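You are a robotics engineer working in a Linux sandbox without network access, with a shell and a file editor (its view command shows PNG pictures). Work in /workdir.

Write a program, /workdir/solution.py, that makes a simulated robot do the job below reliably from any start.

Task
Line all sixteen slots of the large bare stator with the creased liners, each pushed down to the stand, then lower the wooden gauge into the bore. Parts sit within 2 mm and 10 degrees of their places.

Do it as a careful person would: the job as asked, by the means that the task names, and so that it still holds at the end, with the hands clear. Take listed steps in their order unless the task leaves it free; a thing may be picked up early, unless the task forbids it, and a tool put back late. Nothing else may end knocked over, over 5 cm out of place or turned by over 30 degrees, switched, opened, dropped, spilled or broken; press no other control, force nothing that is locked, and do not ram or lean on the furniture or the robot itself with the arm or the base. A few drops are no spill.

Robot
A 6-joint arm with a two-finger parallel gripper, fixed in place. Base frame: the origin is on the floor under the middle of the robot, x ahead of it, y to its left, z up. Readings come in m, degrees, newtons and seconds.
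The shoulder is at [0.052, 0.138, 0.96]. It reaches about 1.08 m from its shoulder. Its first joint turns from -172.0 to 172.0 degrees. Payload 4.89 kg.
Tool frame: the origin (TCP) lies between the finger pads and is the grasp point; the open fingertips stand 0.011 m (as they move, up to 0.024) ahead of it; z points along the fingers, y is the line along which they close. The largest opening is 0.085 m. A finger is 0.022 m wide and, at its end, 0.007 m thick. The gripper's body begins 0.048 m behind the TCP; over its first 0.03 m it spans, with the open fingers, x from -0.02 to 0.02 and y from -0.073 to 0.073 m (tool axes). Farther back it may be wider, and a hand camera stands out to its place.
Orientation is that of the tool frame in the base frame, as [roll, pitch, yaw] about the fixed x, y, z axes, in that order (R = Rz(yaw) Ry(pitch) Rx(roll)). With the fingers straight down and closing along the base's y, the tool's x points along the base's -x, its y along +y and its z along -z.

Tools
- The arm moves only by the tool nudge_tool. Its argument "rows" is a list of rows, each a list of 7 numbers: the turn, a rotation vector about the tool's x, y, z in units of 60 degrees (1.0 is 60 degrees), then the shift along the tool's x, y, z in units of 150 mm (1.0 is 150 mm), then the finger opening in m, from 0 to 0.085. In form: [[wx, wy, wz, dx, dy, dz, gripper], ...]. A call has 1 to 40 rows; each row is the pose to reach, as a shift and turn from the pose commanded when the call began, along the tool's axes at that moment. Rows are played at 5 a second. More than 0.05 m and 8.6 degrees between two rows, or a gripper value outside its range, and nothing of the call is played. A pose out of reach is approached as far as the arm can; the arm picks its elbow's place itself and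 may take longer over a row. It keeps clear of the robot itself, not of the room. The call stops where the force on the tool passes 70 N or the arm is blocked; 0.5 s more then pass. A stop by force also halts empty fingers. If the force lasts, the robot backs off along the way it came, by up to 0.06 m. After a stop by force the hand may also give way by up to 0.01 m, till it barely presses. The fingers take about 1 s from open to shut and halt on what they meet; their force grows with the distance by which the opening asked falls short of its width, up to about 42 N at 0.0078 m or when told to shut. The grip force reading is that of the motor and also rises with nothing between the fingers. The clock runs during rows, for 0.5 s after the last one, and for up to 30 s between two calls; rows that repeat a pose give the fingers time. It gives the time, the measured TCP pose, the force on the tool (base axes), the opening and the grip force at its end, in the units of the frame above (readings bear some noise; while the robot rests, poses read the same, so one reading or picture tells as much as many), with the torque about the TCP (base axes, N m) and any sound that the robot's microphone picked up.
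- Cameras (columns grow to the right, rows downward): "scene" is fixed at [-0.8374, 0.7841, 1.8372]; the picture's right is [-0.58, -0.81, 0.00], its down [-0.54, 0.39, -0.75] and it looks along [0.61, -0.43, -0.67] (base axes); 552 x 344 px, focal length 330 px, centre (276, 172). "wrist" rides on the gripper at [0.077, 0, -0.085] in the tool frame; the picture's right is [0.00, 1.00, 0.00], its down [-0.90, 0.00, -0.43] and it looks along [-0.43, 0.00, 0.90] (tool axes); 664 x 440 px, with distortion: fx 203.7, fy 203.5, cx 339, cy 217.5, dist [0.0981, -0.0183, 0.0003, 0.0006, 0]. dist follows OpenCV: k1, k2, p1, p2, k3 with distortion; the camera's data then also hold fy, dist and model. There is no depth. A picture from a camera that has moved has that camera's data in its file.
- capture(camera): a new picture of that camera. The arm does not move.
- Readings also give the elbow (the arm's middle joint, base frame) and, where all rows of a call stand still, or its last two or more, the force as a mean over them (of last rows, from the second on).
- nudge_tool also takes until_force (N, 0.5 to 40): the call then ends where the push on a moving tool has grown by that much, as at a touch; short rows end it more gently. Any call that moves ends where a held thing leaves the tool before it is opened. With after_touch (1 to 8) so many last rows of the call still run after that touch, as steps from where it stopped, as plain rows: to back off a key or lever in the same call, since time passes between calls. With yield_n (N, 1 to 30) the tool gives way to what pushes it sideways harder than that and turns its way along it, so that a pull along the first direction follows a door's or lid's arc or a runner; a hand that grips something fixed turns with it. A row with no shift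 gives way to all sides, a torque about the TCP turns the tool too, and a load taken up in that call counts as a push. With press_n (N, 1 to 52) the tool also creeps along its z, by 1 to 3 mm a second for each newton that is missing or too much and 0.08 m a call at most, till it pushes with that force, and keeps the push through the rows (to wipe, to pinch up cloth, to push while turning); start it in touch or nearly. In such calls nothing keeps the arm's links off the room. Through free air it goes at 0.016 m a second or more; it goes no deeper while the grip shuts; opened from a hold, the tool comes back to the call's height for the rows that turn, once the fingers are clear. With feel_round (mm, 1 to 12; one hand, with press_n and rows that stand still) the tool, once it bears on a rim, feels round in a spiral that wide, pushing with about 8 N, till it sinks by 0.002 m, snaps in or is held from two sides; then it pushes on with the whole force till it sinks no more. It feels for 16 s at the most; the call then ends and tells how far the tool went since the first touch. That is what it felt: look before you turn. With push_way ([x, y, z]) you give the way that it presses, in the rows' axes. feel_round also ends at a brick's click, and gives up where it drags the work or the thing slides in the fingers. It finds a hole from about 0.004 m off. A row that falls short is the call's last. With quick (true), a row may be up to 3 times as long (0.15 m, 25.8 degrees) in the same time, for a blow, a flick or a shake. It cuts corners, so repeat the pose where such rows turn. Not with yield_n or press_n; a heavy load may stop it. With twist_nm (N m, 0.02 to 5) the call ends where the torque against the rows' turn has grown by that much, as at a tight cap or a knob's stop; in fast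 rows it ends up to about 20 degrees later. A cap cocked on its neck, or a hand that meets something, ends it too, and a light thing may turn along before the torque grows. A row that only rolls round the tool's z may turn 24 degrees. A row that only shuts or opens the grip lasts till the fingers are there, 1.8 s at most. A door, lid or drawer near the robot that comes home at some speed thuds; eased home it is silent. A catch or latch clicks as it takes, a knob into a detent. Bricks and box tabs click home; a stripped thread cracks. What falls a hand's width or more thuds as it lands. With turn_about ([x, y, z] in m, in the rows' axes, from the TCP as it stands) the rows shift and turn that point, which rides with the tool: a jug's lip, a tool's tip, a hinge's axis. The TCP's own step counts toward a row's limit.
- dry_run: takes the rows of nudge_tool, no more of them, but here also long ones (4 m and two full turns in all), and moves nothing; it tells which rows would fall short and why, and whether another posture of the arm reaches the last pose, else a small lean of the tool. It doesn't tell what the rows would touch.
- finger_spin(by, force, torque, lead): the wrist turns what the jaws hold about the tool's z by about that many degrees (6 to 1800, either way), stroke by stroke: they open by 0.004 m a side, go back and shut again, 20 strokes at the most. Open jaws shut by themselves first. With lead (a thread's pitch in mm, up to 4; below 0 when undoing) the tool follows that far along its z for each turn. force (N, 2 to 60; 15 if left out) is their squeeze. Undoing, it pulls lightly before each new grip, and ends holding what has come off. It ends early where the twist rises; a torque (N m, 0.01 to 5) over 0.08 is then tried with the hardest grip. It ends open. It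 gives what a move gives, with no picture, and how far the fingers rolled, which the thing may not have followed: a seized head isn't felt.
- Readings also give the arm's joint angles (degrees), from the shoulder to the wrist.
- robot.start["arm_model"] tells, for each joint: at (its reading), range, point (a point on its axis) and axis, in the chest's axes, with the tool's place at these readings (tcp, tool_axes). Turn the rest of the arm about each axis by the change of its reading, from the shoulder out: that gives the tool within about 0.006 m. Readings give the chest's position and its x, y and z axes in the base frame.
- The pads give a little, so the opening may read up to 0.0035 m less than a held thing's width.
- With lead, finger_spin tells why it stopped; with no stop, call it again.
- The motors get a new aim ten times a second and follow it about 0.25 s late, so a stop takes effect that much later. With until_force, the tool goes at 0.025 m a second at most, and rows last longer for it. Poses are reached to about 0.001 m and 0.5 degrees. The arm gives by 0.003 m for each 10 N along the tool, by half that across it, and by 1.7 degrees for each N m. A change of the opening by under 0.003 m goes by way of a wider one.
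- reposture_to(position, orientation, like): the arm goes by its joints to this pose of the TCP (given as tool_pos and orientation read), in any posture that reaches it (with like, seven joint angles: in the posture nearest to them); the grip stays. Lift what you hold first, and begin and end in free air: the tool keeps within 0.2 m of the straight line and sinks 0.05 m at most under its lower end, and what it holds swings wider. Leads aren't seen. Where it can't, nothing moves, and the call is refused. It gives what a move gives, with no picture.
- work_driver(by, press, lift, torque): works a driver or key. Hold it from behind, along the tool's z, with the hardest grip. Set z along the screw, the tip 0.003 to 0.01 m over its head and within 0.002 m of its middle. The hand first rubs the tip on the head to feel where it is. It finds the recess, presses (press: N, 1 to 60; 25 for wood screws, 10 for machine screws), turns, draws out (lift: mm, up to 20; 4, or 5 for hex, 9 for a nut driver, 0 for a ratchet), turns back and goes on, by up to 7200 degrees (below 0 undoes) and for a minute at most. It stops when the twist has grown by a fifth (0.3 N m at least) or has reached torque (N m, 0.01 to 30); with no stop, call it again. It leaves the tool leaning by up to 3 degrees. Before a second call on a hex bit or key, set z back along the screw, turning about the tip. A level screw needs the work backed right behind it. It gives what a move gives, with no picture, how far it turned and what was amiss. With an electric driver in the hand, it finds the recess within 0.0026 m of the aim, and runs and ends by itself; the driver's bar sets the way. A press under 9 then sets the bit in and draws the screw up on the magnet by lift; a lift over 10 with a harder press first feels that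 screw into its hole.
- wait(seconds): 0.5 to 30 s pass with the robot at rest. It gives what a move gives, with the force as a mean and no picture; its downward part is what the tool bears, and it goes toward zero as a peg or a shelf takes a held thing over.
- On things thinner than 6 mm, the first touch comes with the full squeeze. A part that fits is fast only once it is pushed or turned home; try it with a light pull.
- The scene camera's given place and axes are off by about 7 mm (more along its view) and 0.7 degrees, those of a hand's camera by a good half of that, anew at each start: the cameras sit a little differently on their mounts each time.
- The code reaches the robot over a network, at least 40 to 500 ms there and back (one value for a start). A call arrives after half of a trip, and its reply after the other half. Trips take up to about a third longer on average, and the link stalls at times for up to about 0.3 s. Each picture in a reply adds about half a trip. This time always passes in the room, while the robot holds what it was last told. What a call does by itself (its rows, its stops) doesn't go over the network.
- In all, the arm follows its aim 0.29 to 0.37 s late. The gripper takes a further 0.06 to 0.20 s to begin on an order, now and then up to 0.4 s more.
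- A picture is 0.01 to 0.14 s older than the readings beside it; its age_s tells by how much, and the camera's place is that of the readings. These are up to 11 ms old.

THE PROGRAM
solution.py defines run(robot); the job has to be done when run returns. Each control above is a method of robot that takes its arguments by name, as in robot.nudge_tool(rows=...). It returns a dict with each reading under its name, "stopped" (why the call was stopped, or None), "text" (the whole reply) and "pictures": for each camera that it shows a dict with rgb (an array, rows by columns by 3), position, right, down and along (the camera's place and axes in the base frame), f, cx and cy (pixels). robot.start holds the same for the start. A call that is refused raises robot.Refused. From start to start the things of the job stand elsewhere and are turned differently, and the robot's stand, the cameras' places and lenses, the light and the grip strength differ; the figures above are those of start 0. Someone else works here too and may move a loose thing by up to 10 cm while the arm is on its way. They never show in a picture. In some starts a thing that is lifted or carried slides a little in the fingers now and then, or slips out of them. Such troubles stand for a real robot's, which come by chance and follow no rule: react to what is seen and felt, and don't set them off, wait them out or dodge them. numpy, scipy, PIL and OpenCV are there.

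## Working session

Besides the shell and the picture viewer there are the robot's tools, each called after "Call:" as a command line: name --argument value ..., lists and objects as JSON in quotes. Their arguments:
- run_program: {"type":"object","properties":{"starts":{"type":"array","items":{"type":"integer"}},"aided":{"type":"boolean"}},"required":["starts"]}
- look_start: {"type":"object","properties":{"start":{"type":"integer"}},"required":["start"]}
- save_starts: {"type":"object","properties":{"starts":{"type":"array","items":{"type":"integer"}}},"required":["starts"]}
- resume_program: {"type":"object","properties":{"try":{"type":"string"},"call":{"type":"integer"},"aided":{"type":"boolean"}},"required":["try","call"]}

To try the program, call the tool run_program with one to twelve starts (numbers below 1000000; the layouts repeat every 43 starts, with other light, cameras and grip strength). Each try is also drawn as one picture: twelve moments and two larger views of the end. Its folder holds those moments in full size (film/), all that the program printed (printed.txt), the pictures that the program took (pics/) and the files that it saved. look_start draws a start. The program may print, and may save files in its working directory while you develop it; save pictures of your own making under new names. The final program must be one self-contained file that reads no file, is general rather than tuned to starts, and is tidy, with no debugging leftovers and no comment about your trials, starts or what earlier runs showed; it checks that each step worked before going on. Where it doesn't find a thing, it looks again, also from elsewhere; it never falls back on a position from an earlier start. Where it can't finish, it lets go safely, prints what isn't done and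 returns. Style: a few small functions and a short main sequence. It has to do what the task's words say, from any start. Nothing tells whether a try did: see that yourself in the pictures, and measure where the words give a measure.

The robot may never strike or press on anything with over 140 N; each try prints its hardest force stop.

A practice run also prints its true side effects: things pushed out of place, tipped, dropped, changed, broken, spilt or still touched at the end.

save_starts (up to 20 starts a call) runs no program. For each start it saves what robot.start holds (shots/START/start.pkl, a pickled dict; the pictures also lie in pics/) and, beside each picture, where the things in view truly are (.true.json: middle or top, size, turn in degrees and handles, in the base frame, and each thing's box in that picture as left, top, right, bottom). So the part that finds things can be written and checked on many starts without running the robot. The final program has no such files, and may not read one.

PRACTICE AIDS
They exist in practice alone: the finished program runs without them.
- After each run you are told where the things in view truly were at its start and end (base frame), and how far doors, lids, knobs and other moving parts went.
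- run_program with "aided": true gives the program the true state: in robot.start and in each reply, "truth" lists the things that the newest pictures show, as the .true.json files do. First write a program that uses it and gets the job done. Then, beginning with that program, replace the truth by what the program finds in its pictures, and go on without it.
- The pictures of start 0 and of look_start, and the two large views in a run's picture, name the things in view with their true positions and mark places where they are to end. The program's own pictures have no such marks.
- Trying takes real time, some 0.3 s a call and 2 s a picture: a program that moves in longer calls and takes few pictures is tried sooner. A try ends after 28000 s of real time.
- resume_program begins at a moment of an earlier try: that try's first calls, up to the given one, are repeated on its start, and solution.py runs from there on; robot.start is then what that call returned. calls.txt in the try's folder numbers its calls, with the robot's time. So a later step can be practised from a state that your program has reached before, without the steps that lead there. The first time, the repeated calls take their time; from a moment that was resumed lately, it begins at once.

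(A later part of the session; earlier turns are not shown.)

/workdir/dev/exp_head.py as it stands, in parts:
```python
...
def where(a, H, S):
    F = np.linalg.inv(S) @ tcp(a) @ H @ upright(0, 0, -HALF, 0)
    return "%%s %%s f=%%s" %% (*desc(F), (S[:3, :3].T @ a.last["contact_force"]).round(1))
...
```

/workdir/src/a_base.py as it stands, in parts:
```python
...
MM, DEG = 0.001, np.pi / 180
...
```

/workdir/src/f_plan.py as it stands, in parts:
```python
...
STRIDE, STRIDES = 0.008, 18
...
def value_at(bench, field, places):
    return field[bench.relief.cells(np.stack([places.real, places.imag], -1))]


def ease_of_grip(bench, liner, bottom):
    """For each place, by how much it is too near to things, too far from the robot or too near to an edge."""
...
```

```bash
cd /workdir; cat src/f_plan.py
```

```text
# ---------------------------------------------------------------- choosing grips

Pick = namedtuple("Pick", "cost liner grip width")


def across_pads(grips):
    """Where the middle of a liner lies between the pads, and how wide it is there."""
    across = apply(grips, np.c_[SECTION, np.zeros(len(SECTION))])[..., 1]
    return (across.max(-1) + across.min(-1)) / 2, np.ptp(across, axis=-1) + 0.7 * MM


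def side_grips(step, pitches, holds, depths, asides=(0,)):
    """Grips on the walls: the liner's pose in the tool's frame, its width there and a cost.

    The first value of each list is the one preferred. Pads that close at a slant to the
    walls would turn the liner, so such grips cost more.
    """
    spin, pitch, hold, depth, aside = grid(np.arange(0, 360, step), pitches, holds, depths, asides).T
    grips = inv(shift(z=HALF_LENGTH - hold) @ turn("z", spin * DEG) @ DOWN @ shift(aside)
                @ turn("y", pitch * DEG) @ shift(z=depth - TIP))
    middles, widths = across_pads(grips)
    slant = np.interp(np.abs((spin + 90) % 180 - 90), [0, 10, 15, 35, 45, 60, 75], [1.5, 1.5, 5, 5, 1, 0.3, 0])
    costs = slant + abs(pitch - pitches[0]) / 12 + 100 * abs(hold - holds[0]) + 300 * (abs(depth - depths[0]) + abs(aside))
    return shift(y=-middles) @ grips, widths, costs


def end_grips():
    """Grips on both ends, for a liner that lies close beside something."""
    spin, depth, aside = grid(np.arange(0, 360, 10), [0.005, 0.002, 0], np.arange(-0.008, 0.009, 0.002)).T
    tools = turn("z", spin * DEG) @ turn("x", np.pi / 2) @ shift(aside, 0, depth - TIP + drawn_back(2 * HALF_LENGTH))
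    return inv(tools), np.full(len(tools), 2 * HALF_LENGTH), 1.5 + 100 * abs(aside) - 300 * depth


FROM_ABOVE = side_grips(15, [0, -12, 12, -24, 24], [0.015, 0.011], [0], [0, -0.005, 0.005])
FROM_ASIDE = side_grips(10, [68, 76, 60, 50, 38], [0.014, 0.009], [0.003, 0.001, 0.005, -0.001])
ANYHOW = [np.concatenate(both) for both in zip(side_grips(10, [90, 75, 105], [0.025, 0.014, 0.004], [0.005, 0.003]),
                                               end_grips())]
HEADINGS = turn("z", np.arange(0, 360, 15) * DEG)
STANDING = raised(HEADINGS, HALF_LENGTH)
LYING = np.concatenate([raised(HEADINGS, 0.0065) @ turn("y", np.pi / 2) @ turn("z", side * DEG) for side in (90, -90)])


def ranked_picks(bench, liner, family):
    """The grips of a family that fit on a liner where it is, at either end, the best first."""
    picks = []
    for pose in (liner, liner @ DOWN):
        tools = pose @ inv(family[0])
        sensible = (tools[:, 2, 2] < -0.64) & (np.abs(tools[:, 2, 1]) < 0.45) & (pose[2, 2] > -0.3)
        tools, grips, widths, costs = (each[sensible] for each in (tools, *family))
        costs = (costs + np.array([np.inf, 9, 5, 2.5, 1, 0])[bench.room(tools, widths, without=liner)]
                 + 2 * (1 + tools[:, 2, 2]) + 8 * np.abs(tools[:, 2, 1]) + 0.1 * np.abs(roll_of(tools)))
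        picks += [Pick(cost + RNG.uniform(0, 0.2), pose, *hold) for cost, *hold in zip(costs, grips, widths) if cost < np.inf]
    return sorted(picks, key=lambda pick: pick.cost)


def choose_slot(bench, grip):
    """The farthest empty slot that a liner held like this can reach."""
    tools = bench.slots @ inv(grip)
    usable = bench.empty & in_reach(raised(tools, 0.02)) & in_reach(raised(tools, 0.07))
    for liner in bench.liners:
        usable &= distance_to(liner, raised(bench.slots, 0.025)[:, :3, 3]) > 0.016
    distances = np.linalg.norm(bench.slots[:, :3, 3] - SHOULDER, axis=1)
    return int((distances * usable).argmax()) if usable.any() else None


def choose_spot(bench, grip, width, attitudes):
    """A pose in which a held liner can be put on the bench with the wrist at ease."""
    poses = (frame(bench.free_spots())[:, None] @ attitudes).reshape(-1, 4, 4)
    tools = raised(poses, 2 * MM) @ inv(grip)
    room = bench.room(tools, width + 0.01)
    twist = np.abs((wrist(tools[:, :3, 3], tools[:, :3, 2])[2] * tools[:, :3, 2]).sum(-1))
    costs = (np.arange(len(poses)) / len(attitudes) / 25 + twist ** 2 + 0.1 * np.abs(roll_of(tools))
             + 3 * tools[:, 2, 2] - room)
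    return poses[np.where(room > 2, costs, np.inf).argmin()] if (room > 2).any() else None


def plan(bench, liner):
    """The best pick for a liner, and how to put it down for another grip if it cannot go into a slot."""
    picks = ranked_picks(bench, liner, FROM_ABOVE)
    direct = [pick for pick in picks[:60] if choose_slot(bench, pick.grip) is not None]
    options = [(pick, None) for pick in direct[:1]]
    for detour, family, attitudes in ((3, FROM_ABOVE, STANDING), (3, FROM_ASIDE, STANDING), (6, ANYHOW, LYING)):
        if all(pick.cost > detour for pick, _ in options):
            picks = (pick for pick in ranked_picks(bench, liner, family)[:12]
                     if choose_spot(bench, pick.grip, pick.width, attitudes) is not None)
            options += [(pick._replace(cost=pick.cost + detour), attitudes) for pick in islice(picks, 1)]
    return min(options, key=lambda option: option[0].cost, default=None)


def next_job(bench):
    """Standing liners come first, the farthest of them while all slots are open to it."""
    jobs = []
    for liner in sorted(bench.liners, key=lambda pose: (is_upright(pose) if LYING_FIRST else not is_upright(pose), -np.linalg.norm(pose[:3, 3] - SHOULDER))):
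        jobs += [(*job, liner) for job in [plan(bench, liner)] if job]
        if jobs and jobs[-1][0].cost < (7 if LYING_FIRST else 4):
            return jobs[-1]
    return min(jobs, key=lambda job: job[0].cost, default=None)


# ---------------------------------------------------------------- choosing pushes
# Here places and directions on the bench are complex numbers.

SQUARE = np.array([x + 1j * y for x, y in grid(*[np.linspace(-1, 1, 5)] * 2) if max(abs(x), abs(y)) == 1])
STRIDE, STRIDES = 0.008, 18


def flat(points):
    return points[..., 0] + 1j * points[..., 1]


def value_at(bench, field, places):
    return field[bench.relief.cells(np.stack([places.real, places.imag], -1))]


def ease_of_grip(bench, liner, bottom):
    """For each place, by how much it is too near to things, too far from the robot or too near to an edge."""
    ground = bench.heights(liner)
    margins = [ndimage.distance_transform_edt(ground < bottom + height, CELL) - radius
               for height, radius in ((0.006, 0.026), (0.035, 0.044), (0.052, 0.065))]
    margins.append(0.89 - abs(flat(bench.relief.places()) - flat(SHOULDER)))
    brink = np.minimum(bench.inland - 0.06, ndimage.distance_transform_edt(ground > bottom - 0.025, CELL) - 0.01)
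    return np.minimum(margins, 0).sum(0) + 10 * np.minimum(brink, 0)


def shoved(bench, liner, bottom, tools, ways):
    """Foretell, stride by stride, where the liner's ends get as fingertips slide on; NaN once it jams."""
    length, width, spread = (HALF_LENGTH - 0.009) * abs(flat(liner[:3, 2])) + 0.009, 0.009, 0.015
    walls = ((bench.heights(liner, hopeful=True) > bottom + 6 * MM)
             & (Relief(bench.stator[:3, 3], apply(liner, LINER_BODY)).heights == 0))
    ways_out = CELL * flat(np.moveaxis(ndimage.distance_transform_edt(walls, return_indices=True)[1] - np.indices(walls.shape), 0, -1))
    fingers = flat(apply(tools, np.c_[0.011 * SQUARE.real, 0.007 * SQUARE.imag, np.full(16, TIP)]))
    place = flat(liner[:3, 3] + RNG.normal(0, MM, (len(tools), 1, 3)))
    heading = np.exp(1j * RNG.normal(np.angle(flat(liner[:3, 2])), 0.05, place.shape))
    for step in range(8 * STRIDES):
        if step % 8 == 0:
            yield place + heading * length * np.array([-0.6, 0, 0.6])
        fingers = fingers + STRIDE / 8 * ways
        local, rim = (fingers - place) / heading, place + heading * (length * SQUARE.real + 1j * width * SQUARE.imag)
        depths = np.maximum([length - abs(local.real), width - abs(local.imag)], 0)
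        normals = -heading * np.where(depths[0] < depths[1], np.sign(local.real), 1j * np.sign(local.imag))
        pushes = np.c_[depths.min(0) * (0.7 * normals + 0.4 * ways), value_at(bench, ways_out, np.nan_to_num(rim))]
        twists = (np.conj(np.c_[fingers, rim] - place) * pushes).imag / spread
        shares = abs(pushes) ** 2 / (abs(pushes) ** 2 + twists ** 2 + 1e-12) / np.maximum((pushes != 0).sum(1, keepdims=True), 1)
        place = place + (shares * pushes).sum(1, keepdims=True)
        heading = heading * np.exp(1j * (shares * twists).sum(1, keepdims=True) / spread)
        place[depths.min(0).max(1) > 5 * MM] = np.nan


def plan_push(bench, liner):
    """The stroke of the shut fingers that leaves a liner easiest to grip: its gain, first tool pose and shift."""
    bottom = apply(liner, LINER_BODY)[:, 2].min()
    course, back, aside = RNG.uniform([0, 0.015, -0.025], [2 * np.pi, 0.05, 0.025], (12000, 3)).T
    courses = frame(np.r_[liner[:2, 3], bottom + 5 * MM]) @ turn("z", course)
    leans = offset(np.clip(RNG.normal(0, [0, 0, 0, 0.2, 0.2, 0], (len(back), 6)), -0.4, 0.4))
    tools = courses @ shift(-back, aside) @ leans @ turn("z", RNG.integers(0, 4, len(back)) * np.pi / 2) @ DOWN @ shift(z=-TIP)
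    room = bench.room(tools, SHUT)
    usable = np.flatnonzero(room > 1)[:1000]
    if len(usable) == 0:
        return 0, None, None
    tools, shifts = tools[usable], courses[usable, :3, 0] * STRIDE * np.arange(STRIDES)[:, None, None]
    rooms = np.minimum.accumulate(bench.room((frame(shifts) @ tools).reshape(-1, 4, 4), SHUT, liner).reshape(STRIDES, -1))
    ends = np.array([list(shoved(bench, liner, bottom, tools, flat(shifts[1])[:, None] / STRIDE)) for _ in range(4)])
    ease = value_at(bench, ease_of_grip(bench, liner, bottom), np.nan_to_num(ends))
    ease = ease.max(-1) + ease.mean(-1)
    gains = np.where(np.isnan(ends[..., 0]), -0.005, ease - ease[:, :1].mean()).mean(0) - 0.03 * np.linalg.norm(shifts, axis=-1)
    gains *= np.array([0, 0.3, 0.7, 0.9, 1, 1])[np.minimum(rooms, room[usable])]
    stride, best = np.unravel_index(gains.argmax(), gains.shape)
    KEEP["ends"] = ends[:, stride, best]
    return gains[stride, best], tools[best], shifts[stride, best]
```

```bash
cd /workdir; cat src/g_act.py src/h_gauge.py src/i_main.py dev/logger.py dev/build.sh
```

```text
# ---------------------------------------------------------------- handling liners

MISSES = 1.4 * MM * np.array([(0, 0), (0, 0), (1, 0), (-1, 0), (0, 1), (0, -1), (1, 1), (-1, -1), (1, -1), (-1, 1)])


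def look_closer(arm, bench, pick):
    """The liner's pose from two close pictures."""
    views, tool = [], pick.liner @ inv(pick.grip)
    for pose in (bench.viewpoint(pick.liner[:3, 3], 0.085, roll_of(tool)), raised(tool, 0.06)):
        travel(arm, bench, pose, OPEN)
        views.append(arm.look())
    standing = abs(pick.liner[2, 2]) > 0.9999
    liner, score = fit(LINER, views, pick.liner, [1.2, 1.2, 1.5], [0, 0, 5] if standing else [3, 3, 5])
    log("closer", score, inv(pick.liner) @ liner)
    if score < 0.55:
        raise Lost("a liner is no longer where it was")
    if standing:
        views += nearest_views(bench.views + bench.latest, liner[:3, 3], 8)
        liner = raised(fit(RIM, views, liner, [1.2, 1.2, 2], [0, 0, 5], prior=0.001)[0], -RIM_GLARE)
        log("  rim", liner)
        if abs(liner[2, 3] - HALF_LENGTH - bench.level) < 4 * MM:
            liner[2, 3] = bench.level + HALF_LENGTH
    return liner


def pinched(grips):
    """The same grips with the liner midway between the pads."""
    return shift(y=-np.where(np.abs(grips[..., 1, 2]) > 0.7, grips[..., 1, 3], across_pads(grips)[0])) @ grips


def pick_up(arm, bench, pick):
    """Grip a liner and lift it; gives its pose in the tool's frame."""
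    liner = look_closer(arm, bench, pick)
    tool = liner @ inv(pick.grip)
    arm.move(opening=pick.width + 2 * SLACK, rest=2)
    if arm.move(raised(tool, 0.03), step=5 * MM, until_force=5):
        arm.centre(tool)
    # A liner that lies is only held well if the fingertips reach down to what it lies on.
    if not (arm.descend(tool[2, 3] + 5 * MM, 3 * MM, 3)
            and arm.descend(tool[2, 3] - (0 if is_upright(liner) else 4 * MM), 1.5 * MM, 3)):
        log("  touch", (arm.pose[2, 3] - tool[2, 3]) * 1000)
        if arm.pose[2, 3] - tool[2, 3] > 3 * MM:
            raise Lost("the fingers came down on something")
        arm.move(raised(arm.aim, 0.5 * MM + drawn_back(pick.width + 2 * SLACK) - drawn_back(pick.width)))
    grip = pinched(inv(arm.pose) @ liner)
    arm.move(opening=0.0, rest=2)
    log("pick", (inv(tool) @ arm.pose)[:3, 3] * 1000, "width", arm.width * 1000, pick.width * 1000, arm.reply["gripper_force"], grip)
    if abs(arm.width - pick.width) > 7 * MM or not arm.move(raised(arm.aim, 0.022), step=0.011):
        raise Lost("a grip on a liner failed")
    return grip


def in_hand(arm, grip):
    """See whether the held liner has slid, and where to. One picture does not tell how deep it lies."""
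    if arm.width < 6 * MM:
        raise Lost("a liner slipped out of the fingers")
    view, tool, pads = arm.look(), arm.pose, shift(z=0.015)

    def slid(steps):
        turned = pinched(grip @ turn("z", steps[..., 5]))
        return pads @ offset(steps * [1, 1, 0, 1, 1, 0]) @ inv(pads) @ turned

    def score(steps):
        grips = slid(steps)
        doubts = np.c_[steps[:, [1, 3, 4, 5]] / [0.5 * MM, DEG, 2 * DEG, 3 * DEG],
                       (across_pads(grips)[1] - arm.width) / (0.4 * MM)]
        return LINER.match([view], tool @ grips, held=True) - 0.003 * np.minimum(doubts ** 2, 25).sum(1)

    starts = grid(np.arange(-14, 15) * MM, [0], [0], [0], [-0.1, 0, 0.1], np.arange(-4, 5) / 6)
    step, merit = max((search(score, [MM, 0.4 * MM, 0, 0.7 * DEG, 2 * DEG, 4 * DEG], start, 0.001, 150, 10)
                       for start in starts[np.argsort(-score(starts))[:4]]), key=lambda found: found[1])
    seen = step.copy()
    # The grip as planned is better known than a picture shows it, so only clear changes count.
    if abs(step[4]) < 4 * DEG:
        step[[0, 4]] = step[0] + step[4] * apply(inv(pads) @ grip, -HALF_LENGTH * UP[None])[0, 2], 0
    step *= np.abs(step) > [1.5 * MM, 1, 1, 1, 0, 8 * DEG]
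    log("in hand", merit, "moved", abs(step[0]) * 1000 + abs(step[4:]).sum() / DEG, seen[:3] * 1000, seen[3:] / DEG, "w", arm.width * 1000, slid(step))
    return slid(step)


def carry(arm, bench, grip, liner):
    """Bring the held liner to a pose; gives its pose in the tool's frame on arrival."""
    travel(arm, bench, liner @ inv(grip), load=apply(grip, LINER_BODY[::25]))
    return in_hand(arm, grip) if arm.width < 0.03 else grip


def feel_in(arm, tool, grip, depth):
    """Lower what is held past a pose at the mouth of a hole; tells how far it sank.

    The tool gives way sideways, and where the thing wedges, it turns the way that the hole twists it.
    """
    if arm.move(raised(tool, 0.004), step=4 * MM, until_force=3):
        arm.centre(tool)
        log("  hover", (arm.pose - tool)[:3, 3] * 1000)
        arm.descend(tool[2, 3] - 3 * MM, 1.2 * MM, 4, yield_n=1)
    for _ in range(5):
        if arm.pose[2, 3] > tool[2, 3] - MM or arm.descend(tool[2, 3] - depth, 2.5 * MM, 9, yield_n=1):
            break
        if arm.pose[2, 3] < tool[2, 3] - depth + 7 * MM:
            break
        axis = frame((arm.aim @ grip)[:3, 3])
        twist = arm.reply["wrist_torque"] + np.cross((arm.aim - axis)[:3, 3], arm.reply["contact_force"])
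        log("  wedged", (tool - arm.pose)[2, 3] * 1000, twist[2])
        arm.move(axis @ turn("z", np.copysign(3.5 * DEG, twist[2])) @ inv(axis) @ arm.aim)
    return tool[2, 3] - arm.pose[2, 3]


def insert(arm, bench, grip, slot):
    """Lower the held liner into a slot; tells whether it went in, and its pose in the tool's frame."""
    mouth = raised(slot, STACK_HEIGHT)
    grip = carry(arm, bench, grip, raised(mouth, 0.021))
    for miss in MISSES[:6]:
        tool = mouth @ inv(grip) @ shift(*miss)
        depth = min(0.022, apply(tool, FINGERS)[:, 2].min() - bench.stator[2, 3] - 0.012)
        if not in_reach(tool) or depth < 0.01:
            break
        sunk = feel_in(arm, tool, grip, depth)
        log("  insert", miss * 1000, (inv(mouth) @ arm.pose @ grip @ [0, 0, -HALF_LENGTH, 1] + [0, 0, HALF_LENGTH, 0])[:3] * 1000, depth * 1000, arm.reply["contact_force"])
        if sunk > 8 * MM:
            return True, grip
        arm.move(raised(arm.aim, 0.022 + max(sunk, 0)), step=0.01)
        # The height at which it met the stator's face tells how deep it lies in the fingers.
        grip = in_hand(arm, inv(tool) @ raised(tool @ grip, sunk if sunk < 3 * MM else 0))
    return False, grip


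def push_home(arm, bench, index):
    """Press a liner down with shut fingers till its top is felt at the seated height."""
    rise = bench.rises[index]
    tool = rolled(bench.slots[index, :3, 3] + (HALF_LENGTH + TIP) * UP, -UP, roll_of(arm.aim))
    if np.linalg.norm((arm.aim - tool)[:2, 3]) > 0.03:
        travel(arm, bench, raised(tool, rise + 0.012), 0.0)
    arm.move(raised(tool, rise + 0.008), 0.0, rest=3)
    for force in (6, 20):
        touched = not arm.descend(tool[2, 3] - 0.004 - force * 0.3 * MM, 2.5 * MM, force)
        bench.rises[index] = max(0, arm.pose[2, 3] - tool[2, 3])
        log("  push", touched, (arm.pose[2, 3] - tool[2, 3]) * 1000)
        if bench.rises[index] < 2 * MM:
            break
    arm.move(raised(arm.aim, 0.025))
    if not touched:
        raise Lost("a liner was not felt in its slot")


def put_down(arm, bench, grip, width, attitudes):
    """Put the held liner on a free spot; gives its pose there."""
    spot = choose_spot(bench, grip, width, attitudes)
    if spot is None:
        raise Lost("there is no free spot for a liner")
    tool = spot @ inv(carry(arm, bench, grip, raised(spot, 0.03)))
    if arm.move(raised(tool, 0.008), step=5 * MM, until_force=3):
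        arm.move(raised(tool, -0.012), step=1.5 * MM, until_force=2)
    log("  put", (arm.pose[2, 3] - tool[2, 3]) * 1000, spot, "tool", tool, roll_of(tool) / DEG)
    arm.move(opening=width + 0.014, rest=3)
    arm.move(raised(arm.aim, 0.04), step=0.01)
    views = []
    for ahead in (0, 0.06):
        travel(arm, bench, bench.viewpoint(spot[:3, 3], 0.085, 0, ahead), OPEN)
        views.append(arm.look())
    bench.latest = views
    liner, score = fit_liner(views, spot, [3, 3, 2], 0 if is_upright(spot) else 4)
    log("  stood", score, inv(spot) @ liner)
    if score < 0.62:
        raise Lost("a liner did not stay as it was put")
    return liner


def push_clear(arm, bench):
    """Push the liner that gains most by it into the open; tells whether there was one."""
    gain, tool, way = max((plan_push(bench, liner) for liner in bench.liners), key=lambda push: push[0], default=(0, 0, 0))
    if gain < MM:
        return False
    travel(arm, bench, raised(tool, 0.06), 0.0)
    arm.centre(tool)
    touched = not arm.descend(tool[2, 3], 2 * MM, 2.5)
    log("sweep", tool, way * 1000, gain * 1000, touched, (arm.pose - tool)[2, 3] * 1000)
    if arm.pose[2, 3] < tool[2, 3] + 7 * MM:
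        arm.move(frame(way + touched * 0.5 * MM * UP) @ arm.aim, step=4 * MM, until_force=6)
        log("  swept", (arm.pose - tool)[:3, 3] * 1000)
    arm.move(raised(arm.aim, 0.06), step=0.01)
    return True


def line_slots(arm, bench):
    """Put the loose liners into the empty slots and push each one home."""
    for _ in range(60):
        if not bench.empty.any():
            return check_slots(arm, bench)
        job = next_job(bench)
        if (job is None or job[0].cost > RNG.uniform(10, 14)) and push_clear(arm, bench):
            raise Lost("a liner had to be pushed into the open")
        if job is None:
            break
        pick, attitudes, liner = job
        log("job", pick.liner, "cost", pick.cost, "kind", None if attitudes is None else len(attitudes), "tool", pick.liner @ inv(pick.grip))
        grip = pick_up(arm, bench, pick)
        bench.liners = [other for other in bench.liners if other is not liner]
        index, inside = choose_slot(bench, pick.grip), False
        if attitudes is None:
            inside, grip = insert(arm, bench, grip, bench.slots[index])
        if inside:
            bench.rises[index] = (arm.pose @ grip)[2, 3] - bench.slots[index, 2, 3]
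            arm.move(opening=pick.width + 0.01, rest=2)
            arm.move(raised(arm.aim, 0.025))
            push_home(arm, bench, index)
            log("LINED", index, (~bench.empty).sum())
        else:
            bench.liners.append(put_down(arm, bench, grip, pick.width, STANDING if attitudes is None else attitudes))
    raise Lost(f"{bench.empty.sum()} slots are still empty")


def views_around(arm, bench, point, height):
    views = []
    for roll in (-150, -50, 50, 150):
        travel(arm, bench, bench.viewpoint(point, height, roll * DEG, ahead=0.02), OPEN)
        views.append(arm.look())
    return views


def check_slots(arm, bench):
    """See that all sixteen liners are in, and feel once more for those that seem to stand high."""
    bench.rises = slot_rises(views_around(arm, bench, bench.stator[:3, 3], 0.07), bench.stator)
    log("CHECK", bench.rises * 1000)
    for index in np.flatnonzero(bench.rises > 2 * MM):
        push_home(arm, bench, index)
    if not (bench.rises <= 2 * MM).all():
        raise Lost("not all liners are down on the stand")


# ---------------------------------------------------------------- gauge

GAUGE_HEIGHT = 0.0745  # the gauge's frame lies on top of its handle
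GAUGE = Outline(chain(arc(0.0435, 0, 2 * np.pi, 48), -0.032) + 2 * chain(arc(0.0135, 0, 2 * np.pi, 24), -0.0022), 0.01)
GAUGE_FOOT = np.c_[arc(0.044, 0, 2 * np.pi, 24), np.full(25, -GAUGE_HEIGHT)]


def fit_gauge(views, guess):
    """The gauge near a guess, taken to stand upright unless it clearly leans, and its score."""
    gauge, score = fit(GAUGE, views, guess, [3, 3, 3], [4, 4, 0])
    return fit(GAUGE, views, frame(gauge[:3, 3]), [1.5] * 3, [0] * 3) if gauge[2, 2] > np.cos(4 * DEG) else (gauge, score)


def look_at_gauge(arm, bench, guess):
    gauge, score = fit_gauge(views_around(arm, bench, guess[:3, 3], 0.06), guess)
    log("gauge closer", gauge, score)
    if score < 0.46:
        raise Lost("the gauge is not where it should be")
    return gauge


def find_gauge(bench, seat):
    """The gauge shows as a round plateau on the bench, unless it has been dropped over the bore."""
    plateaus = bench.relief.blobs(np.abs(bench.relief.opened(0.06) - bench.level - 0.05) < 0.011)
    places = [top + 0.029 * UP for top, _ in plateaus] + [seat[:3, 3] + z * UP for z in np.arange(0, 0.051, 0.01)]
    gauge, score = max((fit_gauge(nearest_views(bench.views, place), frame(place))
                        for place in places if nearest_views(bench.views, place)), key=lambda found: found[1])
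    log("gauge", gauge, score)
    if score < 0.42:
        raise Lost("the gauge was not found")
    return gauge


def grip_gauge(arm, bench, gauge):
    """Take the gauge by its handle, leaning out to it where it is far; gives its pose in the tool's frame."""
    upright = rolled(gauge[:3, 3], -gauge[:3, 2], 0.0)
    ways = upright @ shift(z=TIP) @ turn("y", np.arange(0, -25, -8) * DEG) @ shift(z=-TIP)
    tool = ways[in_reach(raised(ways, 0.09)).argmax()]
    travel(arm, bench, raised(tool, 0.035), 0.045)
    arrived = arm.move(tool, step=4 * MM, rest=2, until_force=4)
    grip = inv(arm.pose) @ upright @ DOWN
    arm.move(opening=0.0 if arrived else None, rest=3)
    log("gauge grip", arm.width, grip)
    if not 0.02 < arm.width < 0.031:
        raise Lost("the grip on the gauge failed")
    return shift(y=-grip[1, 3]) @ grip


def gauge_in_hand(arm, grip):
    """See whether the held gauge has slid, and where to."""
    view, tool = arm.look(), arm.pose
    step, score = search(lambda steps: GAUGE.match([view], tool @ offset(steps) @ grip, held=True),
                         [3 * MM, 0, 3 * MM, 0, 5 * DEG, 0])
    log("gauge in hand", score, step[:3] * 1000, step[4] / DEG)
    if arm.width < 0.02:
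        raise Lost("the gauge slipped out of the fingers")
    return offset(step) @ grip if np.linalg.norm(step[:3]) > 2.5 * MM or abs(step[4]) > 2 * DEG else grip


def lower_gauge(arm, bench, grip, seat):
    """Lower the held gauge into the bore, feeling round where it catches; tells whether it went down."""
    for _ in range(3):
        travel(arm, bench, raised(seat, 0.06) @ inv(grip), load=apply(grip, GAUGE_FOOT))
        grip = gauge_in_hand(arm, grip)
        tool = seat @ inv(grip)
        arm.move(raised(tool, 0.055), step=5 * MM)
        arm.centre(tool)
        arm.descend(tool[2, 3] - 5 * MM, 2 * MM, 3)
        for _ in range(2):
            log("  gauge insert", (arm.pose - tool)[:3, 3] * 1000)
            if arm.pose[2, 3] > tool[2, 3] + 2 * MM:
                arm.move(rest=4, press_n=8, feel_round=4)
        if arm.pose[2, 3] < tool[2, 3] + 8 * MM:
            return True
        arm.move(raised(arm.aim, tool[2, 3] + 0.06 - arm.aim[2, 3]), step=5 * MM, yield_n=2)
    return False


def set_gauge(arm, bench):
    """Put the gauge into the bore, down to the stand, and see that it is there."""
    seat = rolled(bench.stator[:3, 3] + (GAUGE_HEIGHT - STACK_HEIGHT) * UP, -UP, 0.0) @ DOWN
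    gauge = find_gauge(bench, seat)
    bench.known[abs(flat(bench.relief.places()) - flat(gauge[:3, 3])) < 0.044] = gauge[2, 3]
    for _ in range(3):
        gauge = look_at_gauge(arm, bench, gauge)
        if np.linalg.norm((gauge - seat)[:2, 3]) < 5 * MM and gauge[2, 3] < seat[2, 3] + 2 * MM:
            return
        grip = grip_gauge(arm, bench, gauge)
        if not lower_gauge(arm, bench, grip, seat):
            spot = frame(bench.free_spots()[0] + (GAUGE_HEIGHT + 0.02) * UP, seat[:3, :3])
            travel(arm, bench, spot @ inv(grip), load=apply(grip, GAUGE_FOOT))
            break
        arm.move(opening=0.045, rest=3)
        arm.move(raised(arm.aim, 0.05))
        gauge = seat
    raise Lost("the gauge is not down in the bore")


# ---------------------------------------------------------------- the job

def let_go(arm):
    """Set down whatever is held, open the fingers and lift the hand clear."""
    if arm.opening == 0 and arm.width > 5 * MM:
        with suppress(Lost):
            arm.descend(arm.aim[2, 3] - 0.15, 3 * MM, 3)
    arm.move(opening=min(OPEN, max(arm.opening, arm.width + 0.01)), rest=2)
    arm.move(pulled_in(raised(arm.aim, max(0, 0.92 - arm.aim[2, 3]))), step=0.02)


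def persevere(step, arm, bench):
    """Do a step, surveying the bench anew after each trouble for as long as the job gets on."""
    setbacks, fewest = 0, 16
    while True:
        try:
            log("SURVEY", len(bench.liners), (~bench.empty).sum())
            step(arm, bench)
            return bench
        except Lost as trouble:
            log("LOST", trouble)
            setbacks = 1 if bench.empty.sum() < fewest else setbacks + 1
            fewest = min(fewest, bench.empty.sum())
            if setbacks > PATIENCE:
                raise Unfinished(trouble) from None
            print(f"Looking again: {trouble}.")
            let_go(arm)
            bench = Bench(survey(arm, bench.stator), bench.stator)


def run(robot):
    arm, undone = Arm(robot), "the slots are not all lined and the gauge is not in the bore"
    TAG[0] = "cal"
    try:
        stator = calibrate(arm, find_stator(arm))
        KEEP.update(stator=stator, mount=arm.mount); log("stator", stator)
        bench = persevere(line_slots, arm, Bench(survey(arm, stator), stator))
        undone = "the slots are lined, but the gauge is not in the bore"
        persevere(set_gauge, arm, bench)
        print("All sixteen slots are lined and the gauge is in the bore.")
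    except (Unfinished, Lost, robot.Refused) as trouble:
        print(f"Not done: {undone} ({trouble}).")
    let_go(arm)

# ==== dev harness
import pickle, time
np.set_printoptions(precision=2, suppress=True, linewidth=220)
LOG, TAG = [], [""]
_f = [None]
def _fmt(v):
    if isinstance(v, np.ndarray) and v.shape == (4, 4):
        return "<%s z%s x%s>" % ((v[:3, 3] * 1000).round(1), v[:3, 2].round(3), v[:3, 0].round(2))
    if isinstance(v, (float, np.floating)): return "%.3f" % v
    if isinstance(v, (list, tuple)): return "[" + " ".join(_fmt(k) for k in v) + "]"
    return str(v)
CALLS = [0]
def log(*a):
    if _f[0] is None: _f[0] = open("log.txt", "w")
    _f[0].write("c%d p%d " % (CALLS[0], len(LOG)) + " ".join(_fmt(v) for v in a) + "\n"); _f[0].flush()
class Spy:
    def __init__(s, robot): s.r = robot; s.start = robot.start; s.Refused = robot.Refused; s.last = robot.start
    def capture(s, camera):
        CALLS[0] += 1
        r = s.r.capture(camera=camera)
        if camera == "wrist":
            p = dict(r["pictures"]["wrist"]); p["png"] = cv2.imencode(".png", p.pop("rgb"))[1]
            LOG.append(dict(picture=p, truth=r.get("truth"), tag=TAG[0], call=CALLS[0], last={k: v for k, v in s.last.items() if k not in ("pictures", "truth")}))
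        return r
    def __getattr__(s, name):
        def call(**kw):
            CALLS[0] += 1
            s.last = r = getattr(s.r, name)(**kw)
            if (r["stopped"] and "as much as was asked" not in r["stopped"]) or "out of reach" in r["text"] or "sound" in r["text"]: log("  reply:", r["stopped"], "|", [l for l in r["text"].split("\n") if "reach" in l or "sound" in l])
            return r
        return call
KEEP = {}
_run = run
def run(robot):
    t = time.process_time()
    try: _run(Spy(robot))
    finally:
        log("cpu", time.process_time() - t)
        pickle.dump(dict(log=LOG, **KEEP), open("log.pkl", "wb"))
LYING_FIRST = False
DROPS = [0]
_pick_up = pick_up
def pick_up(arm, bench, pick):
    """Test aid: drop the last few standing liners on their way, to practise the recovery."""
    if DROPS[0] and sum(map(is_upright, bench.liners)) <= DROPS[0]:
        n, DROPS[0] = DROPS[0], 0
        rng = np.random.default_rng(int(abs(arm.mount[0]) * 1e7))
        for k in range(n):
            job = next_job(bench)
            if not job or job[1] is not None: break
            pick, _, liner = job
            grip = _pick_up(arm, bench, pick)
            bench.liners = [o for o in bench.liners if o is not liner]
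            slot = bench.slots[rng.choice(np.flatnonzero(bench.empty))] if k % 2 else bench.slots[rng.integers(16)]
            goal = rolled(slot[:3, 3] + (STACK_HEIGHT + 0.025 + grip[2, 3]) * UP, -UP, roll_of(arm.aim))
            if k % 2:
                travel(arm, bench, frame(rng.normal(0, 0.002, 3)) @ goal @ turn("y", rng.normal(0, 0.08)), load=apply(grip, LINER_BODY[::25])); arm.move(opening=0.04, rest=3)
            else:
                here = arm.aim[:3, 3] * [1, 1, 0] + goal[2, 3] * UP; d = goal[:3, 3] - here; L = np.linalg.norm(d)
                start = frame(-unit(d) * min(L, rng.uniform(0.07, 0.22))) @ raised(goal, 0.005)
                travel(arm, bench, start, load=apply(grip, LINER_BODY[::25])); arm.move(frame(unit(d) * 0.14) @ start, 0.045)
            log("DROPPED", k)
            arm.move(raised(arm.aim, 0.04))
        raise Lost("injected")
    return _pick_up(arm, bench, pick)
cd /workdir; cat src/*.py dev/logger.py > solution.py; echo "DROPS[0] = ${1:-0}" >> solution.py; python3 -c "import solution"
```

```bash
cd /workdir; python3 - <<'E'
import re
p='src/f_plan.py'; s=open(p).read()
s=s.replace('''    """Foretell, stride by stride, where the liner's ends get as fingertips slide on; NaN once it jams."""''','''    """Foretell, stride by stride, where the liner's ends get as fingertips slide on; zero once it jams."""''')
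s=s.replace('''    for step in range(8 * STRIDES):
        if step % 8 == 0:
            yield place + heading * length * np.array([-0.6, 0, 0.6])
''','''    free = np.ones(place.shape, bool)
    for step in range(8 * STRIDES):
        if step % 8 == 0:
            yield free * (place + heading * length * np.array([-0.6, 0, 0.6]))
''')
s=s.replace("value_at(bench, ways_out, np.nan_to_num(rim))","value_at(bench, ways_out, rim)")
s=s.replace("        place[depths.min(0).max(1) > 5 * MM] = np.nan\n","        free &= depths.min(0).max(1, keepdims=True) < 5 * MM\n")
s=s.replace("ease_of_grip(bench, liner, bottom), np.nan_to_num(ends))","ease_of_grip(bench, liner, bottom), ends)")
s=s.replace("np.where(np.isnan(ends[..., 0]), -0.005,","np.where(ends[..., 0] == 0, -0.005,")
open(p,'w').write(s)
E
sh dev/build.sh; cat dev/sim4.py; cat dev/stat.py; ls runs | tail -20
```

```text
from util import *
S=source(); globals().update({k:v for k,v in S.__dict__.items() if not k.startswith('__') and k not in('load','truth','sheet','source')})
def fmt(v): return "<%s z%s x%s>" % ((v[:3, 3] * 1000).round(0), v[:3, 2].round(2), v[:3, 0].round(2))
ims=[]
def cached(r,k):
    D=load(S,r); idx=[i for i,l in enumerate(D['log']) if l['tag']=='survey'][45*k:45*k+45]; V=[D['view'](i) for i in idx]; st=D['stator']
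    f='/tmp/c_%s_%d.pkl'%(r,k)
    if not os.path.exists(f) or os.environ.get('NEW'):
        rises=slot_rises(V,st); P,pale=surface_points(V,st[2,3]-0.061)
        pickle.dump((rises,P,pale,find_liners(V,P,pale,st,list(raised(st@SEATED,rises)[~np.isnan(rises)]))),open(f,'wb'))
    rises,P,pale,L=pickle.load(open(f,'rb'))
    S.slot_rises=lambda *a:rises; S.surface_points=lambda *a:(P,pale); S.find_liners=lambda *a:L
    return Bench(V,st)
def draw(b,L,tool,way):
    st=b.stator; c=L[:3,3]; n=400; sc=0.0006
    g=(np.indices((n,n)).transpose(1,2,0)-n/2)*-sc; P=c[:2]+g@st[:2,:2].T
    im=cv2.applyColorMap(np.uint8(np.clip((b.heights(L)[b.relief.cells(P)]-b.level)*3000,0,255)),cv2.COLORMAP_BONE)
    px=lambda p:tuple(int(v) for v in (n/2-(np.asarray(p)[:2]-c[:2])@st[:2,:2]/sc)[::-1])
    cv2.line(im,px(c-0.02*L[:3,2]),px(c+0.02*L[:3,2]),(0,160,0),28)
    if tool is not None:
        q=apply(tool,np.array([[x,y,TIP] for x,y in((.011,.007),(.011,-.007),(-.011,-.007),(-.011,.007))]))
        cv2.polylines(im,[np.array([px(p) for p in q])],True,(0,0,255),2); cv2.arrowedLine(im,px(q.mean(0)),px(q.mean(0)+way),(0,0,255),2)
        for e in S.KEEP['ends']:
            if np.isfinite(e).all(): cv2.line(im,px([e[0].real,e[0].imag]),px([e[2].real,e[2].imag]),(0,255,255),2)
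    ims.append(im)
if __name__=='__main__':
  for a in sys.argv[1:]:
    r,k=a.split(':'); b=cached(r,int(k)); st=b.stator
    for L in list(b.liners):
        if is_upright(L): continue
        p=plan(b,L); print(r,fmt(inv(st)@L),p and round(p[0].cost,1),flush=True)
        if p and p[0].cost<9: continue
        t=time.time(); g,tool,way=plan_push(b,L); print('   gain %.1f'%(g*1000),tool is not None and (fmt(inv(st)@tool@shift(z=TIP)),st[:3,:2].T@way*1000),'%.1fs'%(time.time()-t))
        draw(b,L,tool,way)
  sheet(ims,4)
import sys,re,glob,numpy as np
for run in sys.argv[1:]:
  for d in sorted(glob.glob('/workdir/runs/%s*'%run)):
    try: L=open(d+'/log.txt').read().split('\n')
    except Exception: continue
    seq=''
    for l in L:
        w=l.split()
        if len(w)<3: continue
        k=w[2]
        if k=='SURVEY': seq+=' [S%s+%s]'%(w[3],w[4])
        elif k=='job':
            kind=re.search(r'kind (\S+)',l).group(1); seq+=' '+{'None':'','24':'^','48':'_'}[kind]
            if abs(float(re.search(r'z\[([^\]]*)\]',l).group(1).split()[2]))<0.99: seq+='L'
        elif k=='in':
            m=float(w[6]) if w[5]=='moved' else 0; seq+='s%d'%round(m) if m>2.5 else 's' if m>1.5 else ''
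        elif k=='insert': seq+='i'
        elif k=='wedged': seq+='w'
        elif k=='put': seq+='p'
        elif k=='touch': seq+='t'
        elif k=='push' and float(w[4])>2: seq+='P'
        elif k=='LOST': seq+='<%s %s: %s>'%(w[0],w[1],' '.join(w[3:])[:32])
        elif k=='CHECK':
            v=np.array(re.sub(r'[\[\]]',' ',l.split('CHECK')[1]).split(),float); seq+=' [C%.1f..%.1f]'%(v.min(),v.max())
        elif k=='gauge' and w[3]=='insert': seq+=' G'
        elif k=='sweep': seq+=' SWEEP'+('t' if 'True' in l else '')
        elif k=='DROPPED': seq+='D'
        elif k=='blocked': seq+='B'
        elif k=='reply:' : seq+='!'
        elif k=='cpu': seq+=' (%s %s cpu %d)'%(w[0],w[1],float(w[3]))
    print(d.split('/')[-1],seq)
014_start27
015_start21
015_start26
016_start21
017_start21
018_start2
018_start21
018_start26
018_start27
019_start21
020_start46
020_start51
020_start65
020_start77
021_start46
022_start46
023_start2
024_start2
025_start45
025_start47
```

Call:
run_program --starts '[88,69,61,50]' --aided true

```text
start 88: the program ran to its end; ended at 2637 s after 1675 calls; force stops 0; side effects: none; picture: runs/026_start88/film.png
truly, at the start (base frame, m): creased slot liner middle [0.213, 0.658, 0.765], turned 55.0 degrees; creased slot liner middle [0.154, 0.696, 0.765], turned -168.0 degrees; creased slot liner middle [0.297, 0.631, 0.765], turned 92.0 degrees; creased slot liner middle [0.26, 0.779, 0.765], turned 36.0 degrees; creased slot liner middle [0.251, 0.739, 0.765], turned -171.0 degrees; creased slot liner middle [0.25, 0.917, 0.765], turned -26.0 degrees; creased slot liner middle [0.319, 0.822, 0.746], turned 114.0 degrees; creased slot liner middle [0.336, 0.944, 0.765], turned 152.0 degrees; creased slot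 liner middle [0.606, 0.569, 0.765], turned -151.0 degrees; creased slot liner middle [0.347, 0.598, 0.765], turned 180.0 degrees; creased slot liner middle [0.341, 0.534, 0.75], turned -129.0 degrees; creased slot liner middle [0.304, 0.891, 0.765], turned -37.0 degrees; creased slot liner middle [0.589, 0.607, 0.749], turned 94.0 degrees; creased slot liner middle [0.433, 0.395, 0.765], turned -170.0 degrees; creased slot liner middle [0.25, 0.587, 0.765], turned -76.0 degrees; creased slot liner middle [0.582, 0.526, 0.765], turned 143.0 degrees
truly, at the end (base frame, m): creased slot liner middle [0.457, 0.73, 0.785], turned -22.0 degrees; creased slot liner middle [0.353, 0.773, 0.785], turned 158.0 degrees; creased slot liner middle [0.349, 0.752, 0.785], turned -179.0 degrees; creased slot liner middle [0.405, 0.808, 0.785], turned 90.0 degrees; creased slot liner middle [0.462, 0.752, 0.785], turned 1.0 degrees; creased slot liner middle [0.445, 0.791, 0.785], turned 45.0 degrees; creased slot liner middle [0.366, 0.712, 0.785], turned -135.0 degrees; creased slot liner middle [0.427, 0.804, 0.785], turned 68.0 degrees; creased slot liner middle [0.384, 0.804, 0.785], turned 113.0 degrees; creased slot liner middle [0.427, 0.7, 0.785], turned -65.0 degrees; creased slot liner middle [0.405, 0.695, 0.785], turned -90.0 degrees; creased slot liner middle [0.458, 0.773, 0.785], turned 23.0 degrees; creased slot liner middle [0.384, 0.7, 0.785], turned -112.0 degrees; creased slot liner middle [0.353, 0.73, 0.785], turned -157.0 degrees; creased slot liner middle [0.445, 0.712, 0.785], turned -46.0 degrees; creased slot liner middle [0.365, 0.792, 0.785], turned 134.0 degrees
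Looking again: a liner had to be pushed into the open.
Looking again: there is no free spot for a liner.
Looking again: there is no free spot for a liner.
Looking again: there is no free spot for a liner.
Looking again: there is no free spot for a liner.
Looking again: 1 slots are still empty.
Looking again: 1 slots are still empty.
Looking again: 1 slots are still empty.
Looking again: 1 slots are still empty.
Looking again: a liner had to be pushed into the open.
All sixteen slots are lined and the gauge is in the bore.

start 69: the program ran to its end; ended at 1137 s after 624 calls; force stops 0; side effects: none; picture: runs/026_start69/film.png
truly, at the start (base frame, m): creased slot liner middle [0.248, 0.529, 0.765], turned 139.0 degrees; creased slot liner middle [0.235, 0.479, 0.765], turned -1.0 degrees; creased slot liner middle [0.15, 0.566, 0.75], turned 64.0 degrees; creased slot liner middle [0.22, 0.503, 0.746], turned 168.0 degrees; creased slot liner middle [0.083, 0.643, 0.779], turned 84.0 degrees; creased slot liner middle [0.275, 0.463, 0.765], turned -120.0 degrees; creased slot liner middle [0.047, 0.563, 0.765], turned -22.0 degrees; creased slot liner middle [0.267, 0.741, 0.765], turned 0.0 degrees; creased slot liner middle [0.198, 0.554, 0.765], turned -109.0 degrees; creased slot liner middle [0.291, 0.32, 0.765], turned -137.0 degrees; creased slot liner middle [0.421, 0.467, 0.779], turned -6.0 degrees; creased slot liner middle [0.247, 0.398, 0.749], turned 96.0 degrees; creased slot liner middle [0.183, 0.463, 0.765], turned -97.0 degrees; creased slot liner middle [0.412, 0.324, 0.765], turned -35.0 degrees; creased slot liner middle [0.564, 0.462, 0.765], turned -158.0 degrees; creased slot liner middle [0.142, 0.518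, 0.75], turned -177.0 degrees
truly, at the end (base frame, m): creased slot liner middle [0.294, 0.65, 0.785], turned 134.0 degrees; creased slot liner middle [0.387, 0.589, 0.785], turned -22.0 degrees; creased slot liner middle [0.313, 0.558, 0.785], turned -113.0 degrees; creased slot liner middle [0.282, 0.588, 0.785], turned -157.0 degrees; creased slot liner middle [0.334, 0.667, 0.785], turned 89.0 degrees; creased slot liner middle [0.282, 0.632, 0.785], turned 158.0 degrees; creased slot liner middle [0.391, 0.61, 0.785], turned 0.0 degrees; creased slot liner middle [0.356, 0.663, 0.785], turned 69.0 degrees; creased slot liner middle [0.313, 0.662, 0.785], turned 113.0 degrees; creased slot liner middle [0.356, 0.558, 0.785], turned -67.0 degrees; creased slot liner middle [0.387, 0.632, 0.785], turned 22.0 degrees; creased slot liner middle [0.335, 0.554, 0.785], turned -89.0 degrees; creased slot liner middle [0.278, 0.61, 0.785], turned -179.0 degrees; creased slot liner middle [0.374, 0.571, 0.785], turned -45.0 degrees; creased slot liner middle [0.374, 0.65, 0.785], turned 45.0 degrees; creased slot liner middle [0.295, 0.57, 0.785], turned -135.0 degrees
All sixteen slots are lined and the gauge is in the bore.

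start 61: the program did not end by itself; ended at 911 s after 573 calls; force stops 0; side effects: none; picture: runs/026_start61/film.png
truly, at the start (base frame, m): creased slot liner middle [0.25, 0.877, 0.765], turned 30.0 degrees; creased slot liner middle [0.23, 0.819, 0.779], turned 1.0 degrees; creased slot liner middle [0.11, 0.822, 0.765], turned -125.0 degrees; creased slot liner middle [0.331, 0.869, 0.765], turned -52.0 degrees; creased slot liner middle [0.041, 0.727, 0.746], turned -44.0 degrees; creased slot liner middle [0.261, 0.501, 0.765], turned -147.0 degrees; creased slot liner middle [0.083, 0.774, 0.765], turned 45.0 degrees; creased slot liner middle [0.064, 0.705, 0.746], turned -51.0 degrees; creased slot liner middle [0.422, 0.411, 0.765], turned 124.0 degrees; creased slot liner middle [0.457, 0.794, 0.765], turned -113.0 degrees; creased slot liner middle [0.15, 0.623, 0.765], turned -112.0 degrees; creased slot liner middle [0.251, 0.623, 0.765], turned 30.0 degrees; creased slot liner middle [0.317, 0.449, 0.765], turned 8.0 degrees; creased slot liner middle [0.647, 0.591, 0.765], turned -129.0 degrees; creased slot liner middle [0.542, 0.571, 0.746], turned -82.0 degrees; creased slot liner middle [0.44, 0.467, 0.765], turned -72.0 degrees
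truly, at the end (base frame, m): creased slot liner middle [0.387, 0.709, 0.766], turned -9.0 degrees; creased slot liner middle [0.041, 0.727, 0.746], turned -44.0 degrees; creased slot liner middle [0.064, 0.705, 0.746], turned -51.0 degrees; creased slot liner middle [0.271, 0.626, 0.746], turned 94.0 degrees; creased slot liner middle [0.317, 0.449, 0.765], turned 8.0 degrees; creased slot liner middle [0.542, 0.571, 0.746], turned -82.0 degrees; wooden bore gauge middle [0.56, 0.63, 0.777], turned 142.0 degrees; liner rack middle [0.413, 0.528, 0.755], turned -45.0 degrees; boxed capacitor middle [0.494, 0.359, 0.758], turned -41.0 degrees; large bare stator middle [0.37, 0.716, 0.772], turned -45.0 degrees; boxed bearing middle [0.575, 0.285, 0.75], turned -41.0 degrees; address label middle [0.66, 0.483, 0.815], turned -45.0 degrees; small copper wire spool middle [0.639, 0.349, 0.76], turned 135.0 degrees; liner rack middle [0.168, 0.776, 0.755], turned -45.0 degrees; label feeder middle [0.678, 0.501, 0.777], turned -45.0 degrees
Looking again: something slipped out of the fingers.
Looking again: something slipped out of the fingers.

start 50: the program ran to its end; ended at 1412 s after 897 calls; force stops 0; side effects: none; picture: runs/026_start50/film.png
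truly, at the start (base frame, m): creased slot liner middle [0.21, 0.509, 0.765], turned -113.0 degrees; creased slot liner middle [0.334, 0.506, 0.765], turned 47.0 degrees; creased slot liner middle [0.231, 0.835, 0.765], turned 169.0 degrees; creased slot liner middle [0.08, 0.622, 0.765], turned 170.0 degrees; creased slot liner middle [0.117, 0.581, 0.765], turned 119.0 degrees; creased slot liner middle [0.342, 0.811, 0.765], turned 120.0 degrees; creased slot liner middle [0.051, 0.646, 0.765], turned 110.0 degrees; creased slot liner middle [0.149, 0.691, 0.779], turned 43.0 degrees; creased slot liner middle [0.387, 0.459, 0.779], turned -91.0 degrees; creased slot liner middle [0.456, 0.562, 0.765], turned -59.0 degrees; creased slot liner middle [0.521, 0.416, 0.765], turned 130.0 degrees; creased slot liner middle [0.302, 0.469, 0.765], turned 151.0 degrees; creased slot liner middle [0.495, 0.37, 0.765], turned 166.0 degrees; creased slot liner middle [0.355, 0.423, 0.779], turned -25.0 degrees; creased slot liner middle [0.452, 0.4, 0.779], turned -166.0 degrees; creased slot liner middle [0.561, 0.469, 0.765], turned 4.0 degrees
truly, at the end (base frame, m): creased slot liner middle [0.392, 0.593, 0.785], turned -67.0 degrees; creased slot liner middle [0.422, 0.624, 0.785], turned -23.0 degrees; creased slot liner middle [0.41, 0.685, 0.785], turned 45.0 degrees; creased slot liner middle [0.33, 0.685, 0.785], turned 135.0 degrees; creased slot liner middle [0.318, 0.667, 0.785], turned 158.0 degrees; creased slot liner middle [0.391, 0.698, 0.785], turned 68.0 degrees; creased slot liner middle [0.426, 0.646, 0.785], turned 0.0 degrees; creased slot liner middle [0.37, 0.702, 0.785], turned 90.0 degrees; creased slot liner middle [0.313, 0.646,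 0.785], turned 179.0 degrees; creased slot liner middle [0.422, 0.667, 0.785], turned 23.0 degrees; creased slot liner middle [0.348, 0.594, 0.785], turned -112.0 degrees; creased slot liner middle [0.37, 0.589, 0.785], turned -90.0 degrees; creased slot liner middle [0.41, 0.606, 0.785], turned -45.0 degrees; creased slot liner middle [0.33, 0.606, 0.785], turned -135.0 degrees; creased slot liner middle [0.318, 0.624, 0.785], turned -157.0 degrees; creased slot liner middle [0.348, 0.698, 0.785], turned 112.0 degrees
Looking again: something slipped out of the fingers.
Looking again: the gauge was not found.
Looking again: the gauge was not found.
All sixteen slots are lined and the gauge is in the bore.
```

```bash
cd /workdir; python3 dev/stat.py 026; ls runs/026_start61; tail -20 runs/026_start61/printed.txt; tail -12 runs/026_start61/log.txt; tail -5 runs/026_start61/calls.txt; free -m
```

```text
026_start50  [S16+0] i i i i i i wi !<c307 p79: something slipped out of the fin> [S9+7] i si i i i i i i _Lp ^Ltp i [C-2.4..1.6] [S0+16]<c678 p164: the gauge was not found> [S0+16]<c771 p209: the gauge was not found> [S0+16] G! G (c897 p263 cpu 293)
026_start61  [S16+0] i i i i i !<c247 p73: something slipped out of the fin> [S11+5] i i !<c400 p126: something slipped out of the fin> [S9+7] i i i 
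026_start69  [S16+0] i i i i i i i i i i i i ^Ltp i ^Ltp i ^Ltp i ^Ltp i [C-2.7..-1.2] [S0+16] G G (c624 p137 cpu 129)
026_start88  [S15+0] i i i i i i i s9is8i i i i i i ^Ltp wwi SWEEP<c489 p104: a liner had to be pushed into th> [S2+14] _L<c597 p151: there is no free spot for a line> [S1+14] _L<c704 p198: there is no free spot for a line> [S1+14] _L<c813 p245: there is no free spot for a line> [S1+14] _L<c921 p292: there is no free spot for a line> [S1+14] _Lp ^Ltp i<c1088 p349: 1 slots are still empty> [S0+15]<c1181 p394: 1 slots are still empty> [S0+15]<c1274 p439: 1 slots are still empty> [S0+15]<c1367 p484: 1 slots are still empty> [S1+15] SWEEP<c1468 p529: a liner had to be pushed into th> [S1+15] _Lp ^Ltp i [C-2.5..0.1] [S0+16] G G (c1675 p599 cpu 671)
calls.txt
film
film.png
log.txt
pics
printed.txt
solution.py
Looking again: something slipped out of the fingers.
Looking again: something slipped out of the fingers.
c546 p177   push True -0.337
c547 p177 LINED 5 9
c547 p177 job <[261.4 500.9 765.4] z[0. 0. 1.] x[-0.81 -0.59  0.  ]> cost 0.155 kind None tool <[261.6 501.  799.4] z[-0. -0. -1.] x[ 0.36 -0.93  0.  ]>
c552 p179 closer 0.803 <[-0.1 -0.2  0.2] z[0. 0. 1.] x[ 1.   -0.01  0.  ]>
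c552 p179   rim <[261.3 500.9 764.3] z[0. 0. 1.] x[-0.84 -0.54  0.  ]>
c557 p179 pick [ 0.02  0.16 -0.36] width 19.400 19.338 38.100 <[-0.1  0.2 34.3] z[ 0.  0. -1.] x[0.26 0.97 0.  ]>
c560 p180 in hand 0.621 moved 0.000 [-0.37 -0.02  0.  ] [-0.09  0.41 -4.83] w 19.400 <[-0.1  0.2 34.3] z[ 0.  0. -1.] x[0.26 0.97 0.  ]>
c561 p180   hover [ 0.31 -0.22  4.3 ]
c563 p180   insert [0. 0.] [  0.3    0.19 -22.  ] 22.000 [0.100 0.800 0.700]
c567 p180   push True -0.337
c568 p180 LINED 12 10
c568 p180 job <[317.2 448.5 766. ] z[0. 0. 1.] x[0.99 0.12 0.  ]> cost 0.167 kind None tool <[317.2 448.5 800. ] z[-0. -0. -1.] x[ 0.12 -0.99  0.  ]>
569 907.9 s nudge_tool
570 908.0 s capture
571 909.3 s nudge_tool
572 911.1 s nudge_tool
573 911.3 s capture
               total        used        free      shared  buff/cache   available
Mem:            3984         335        3424          13         453        3649
Swap:              0           0           0
```

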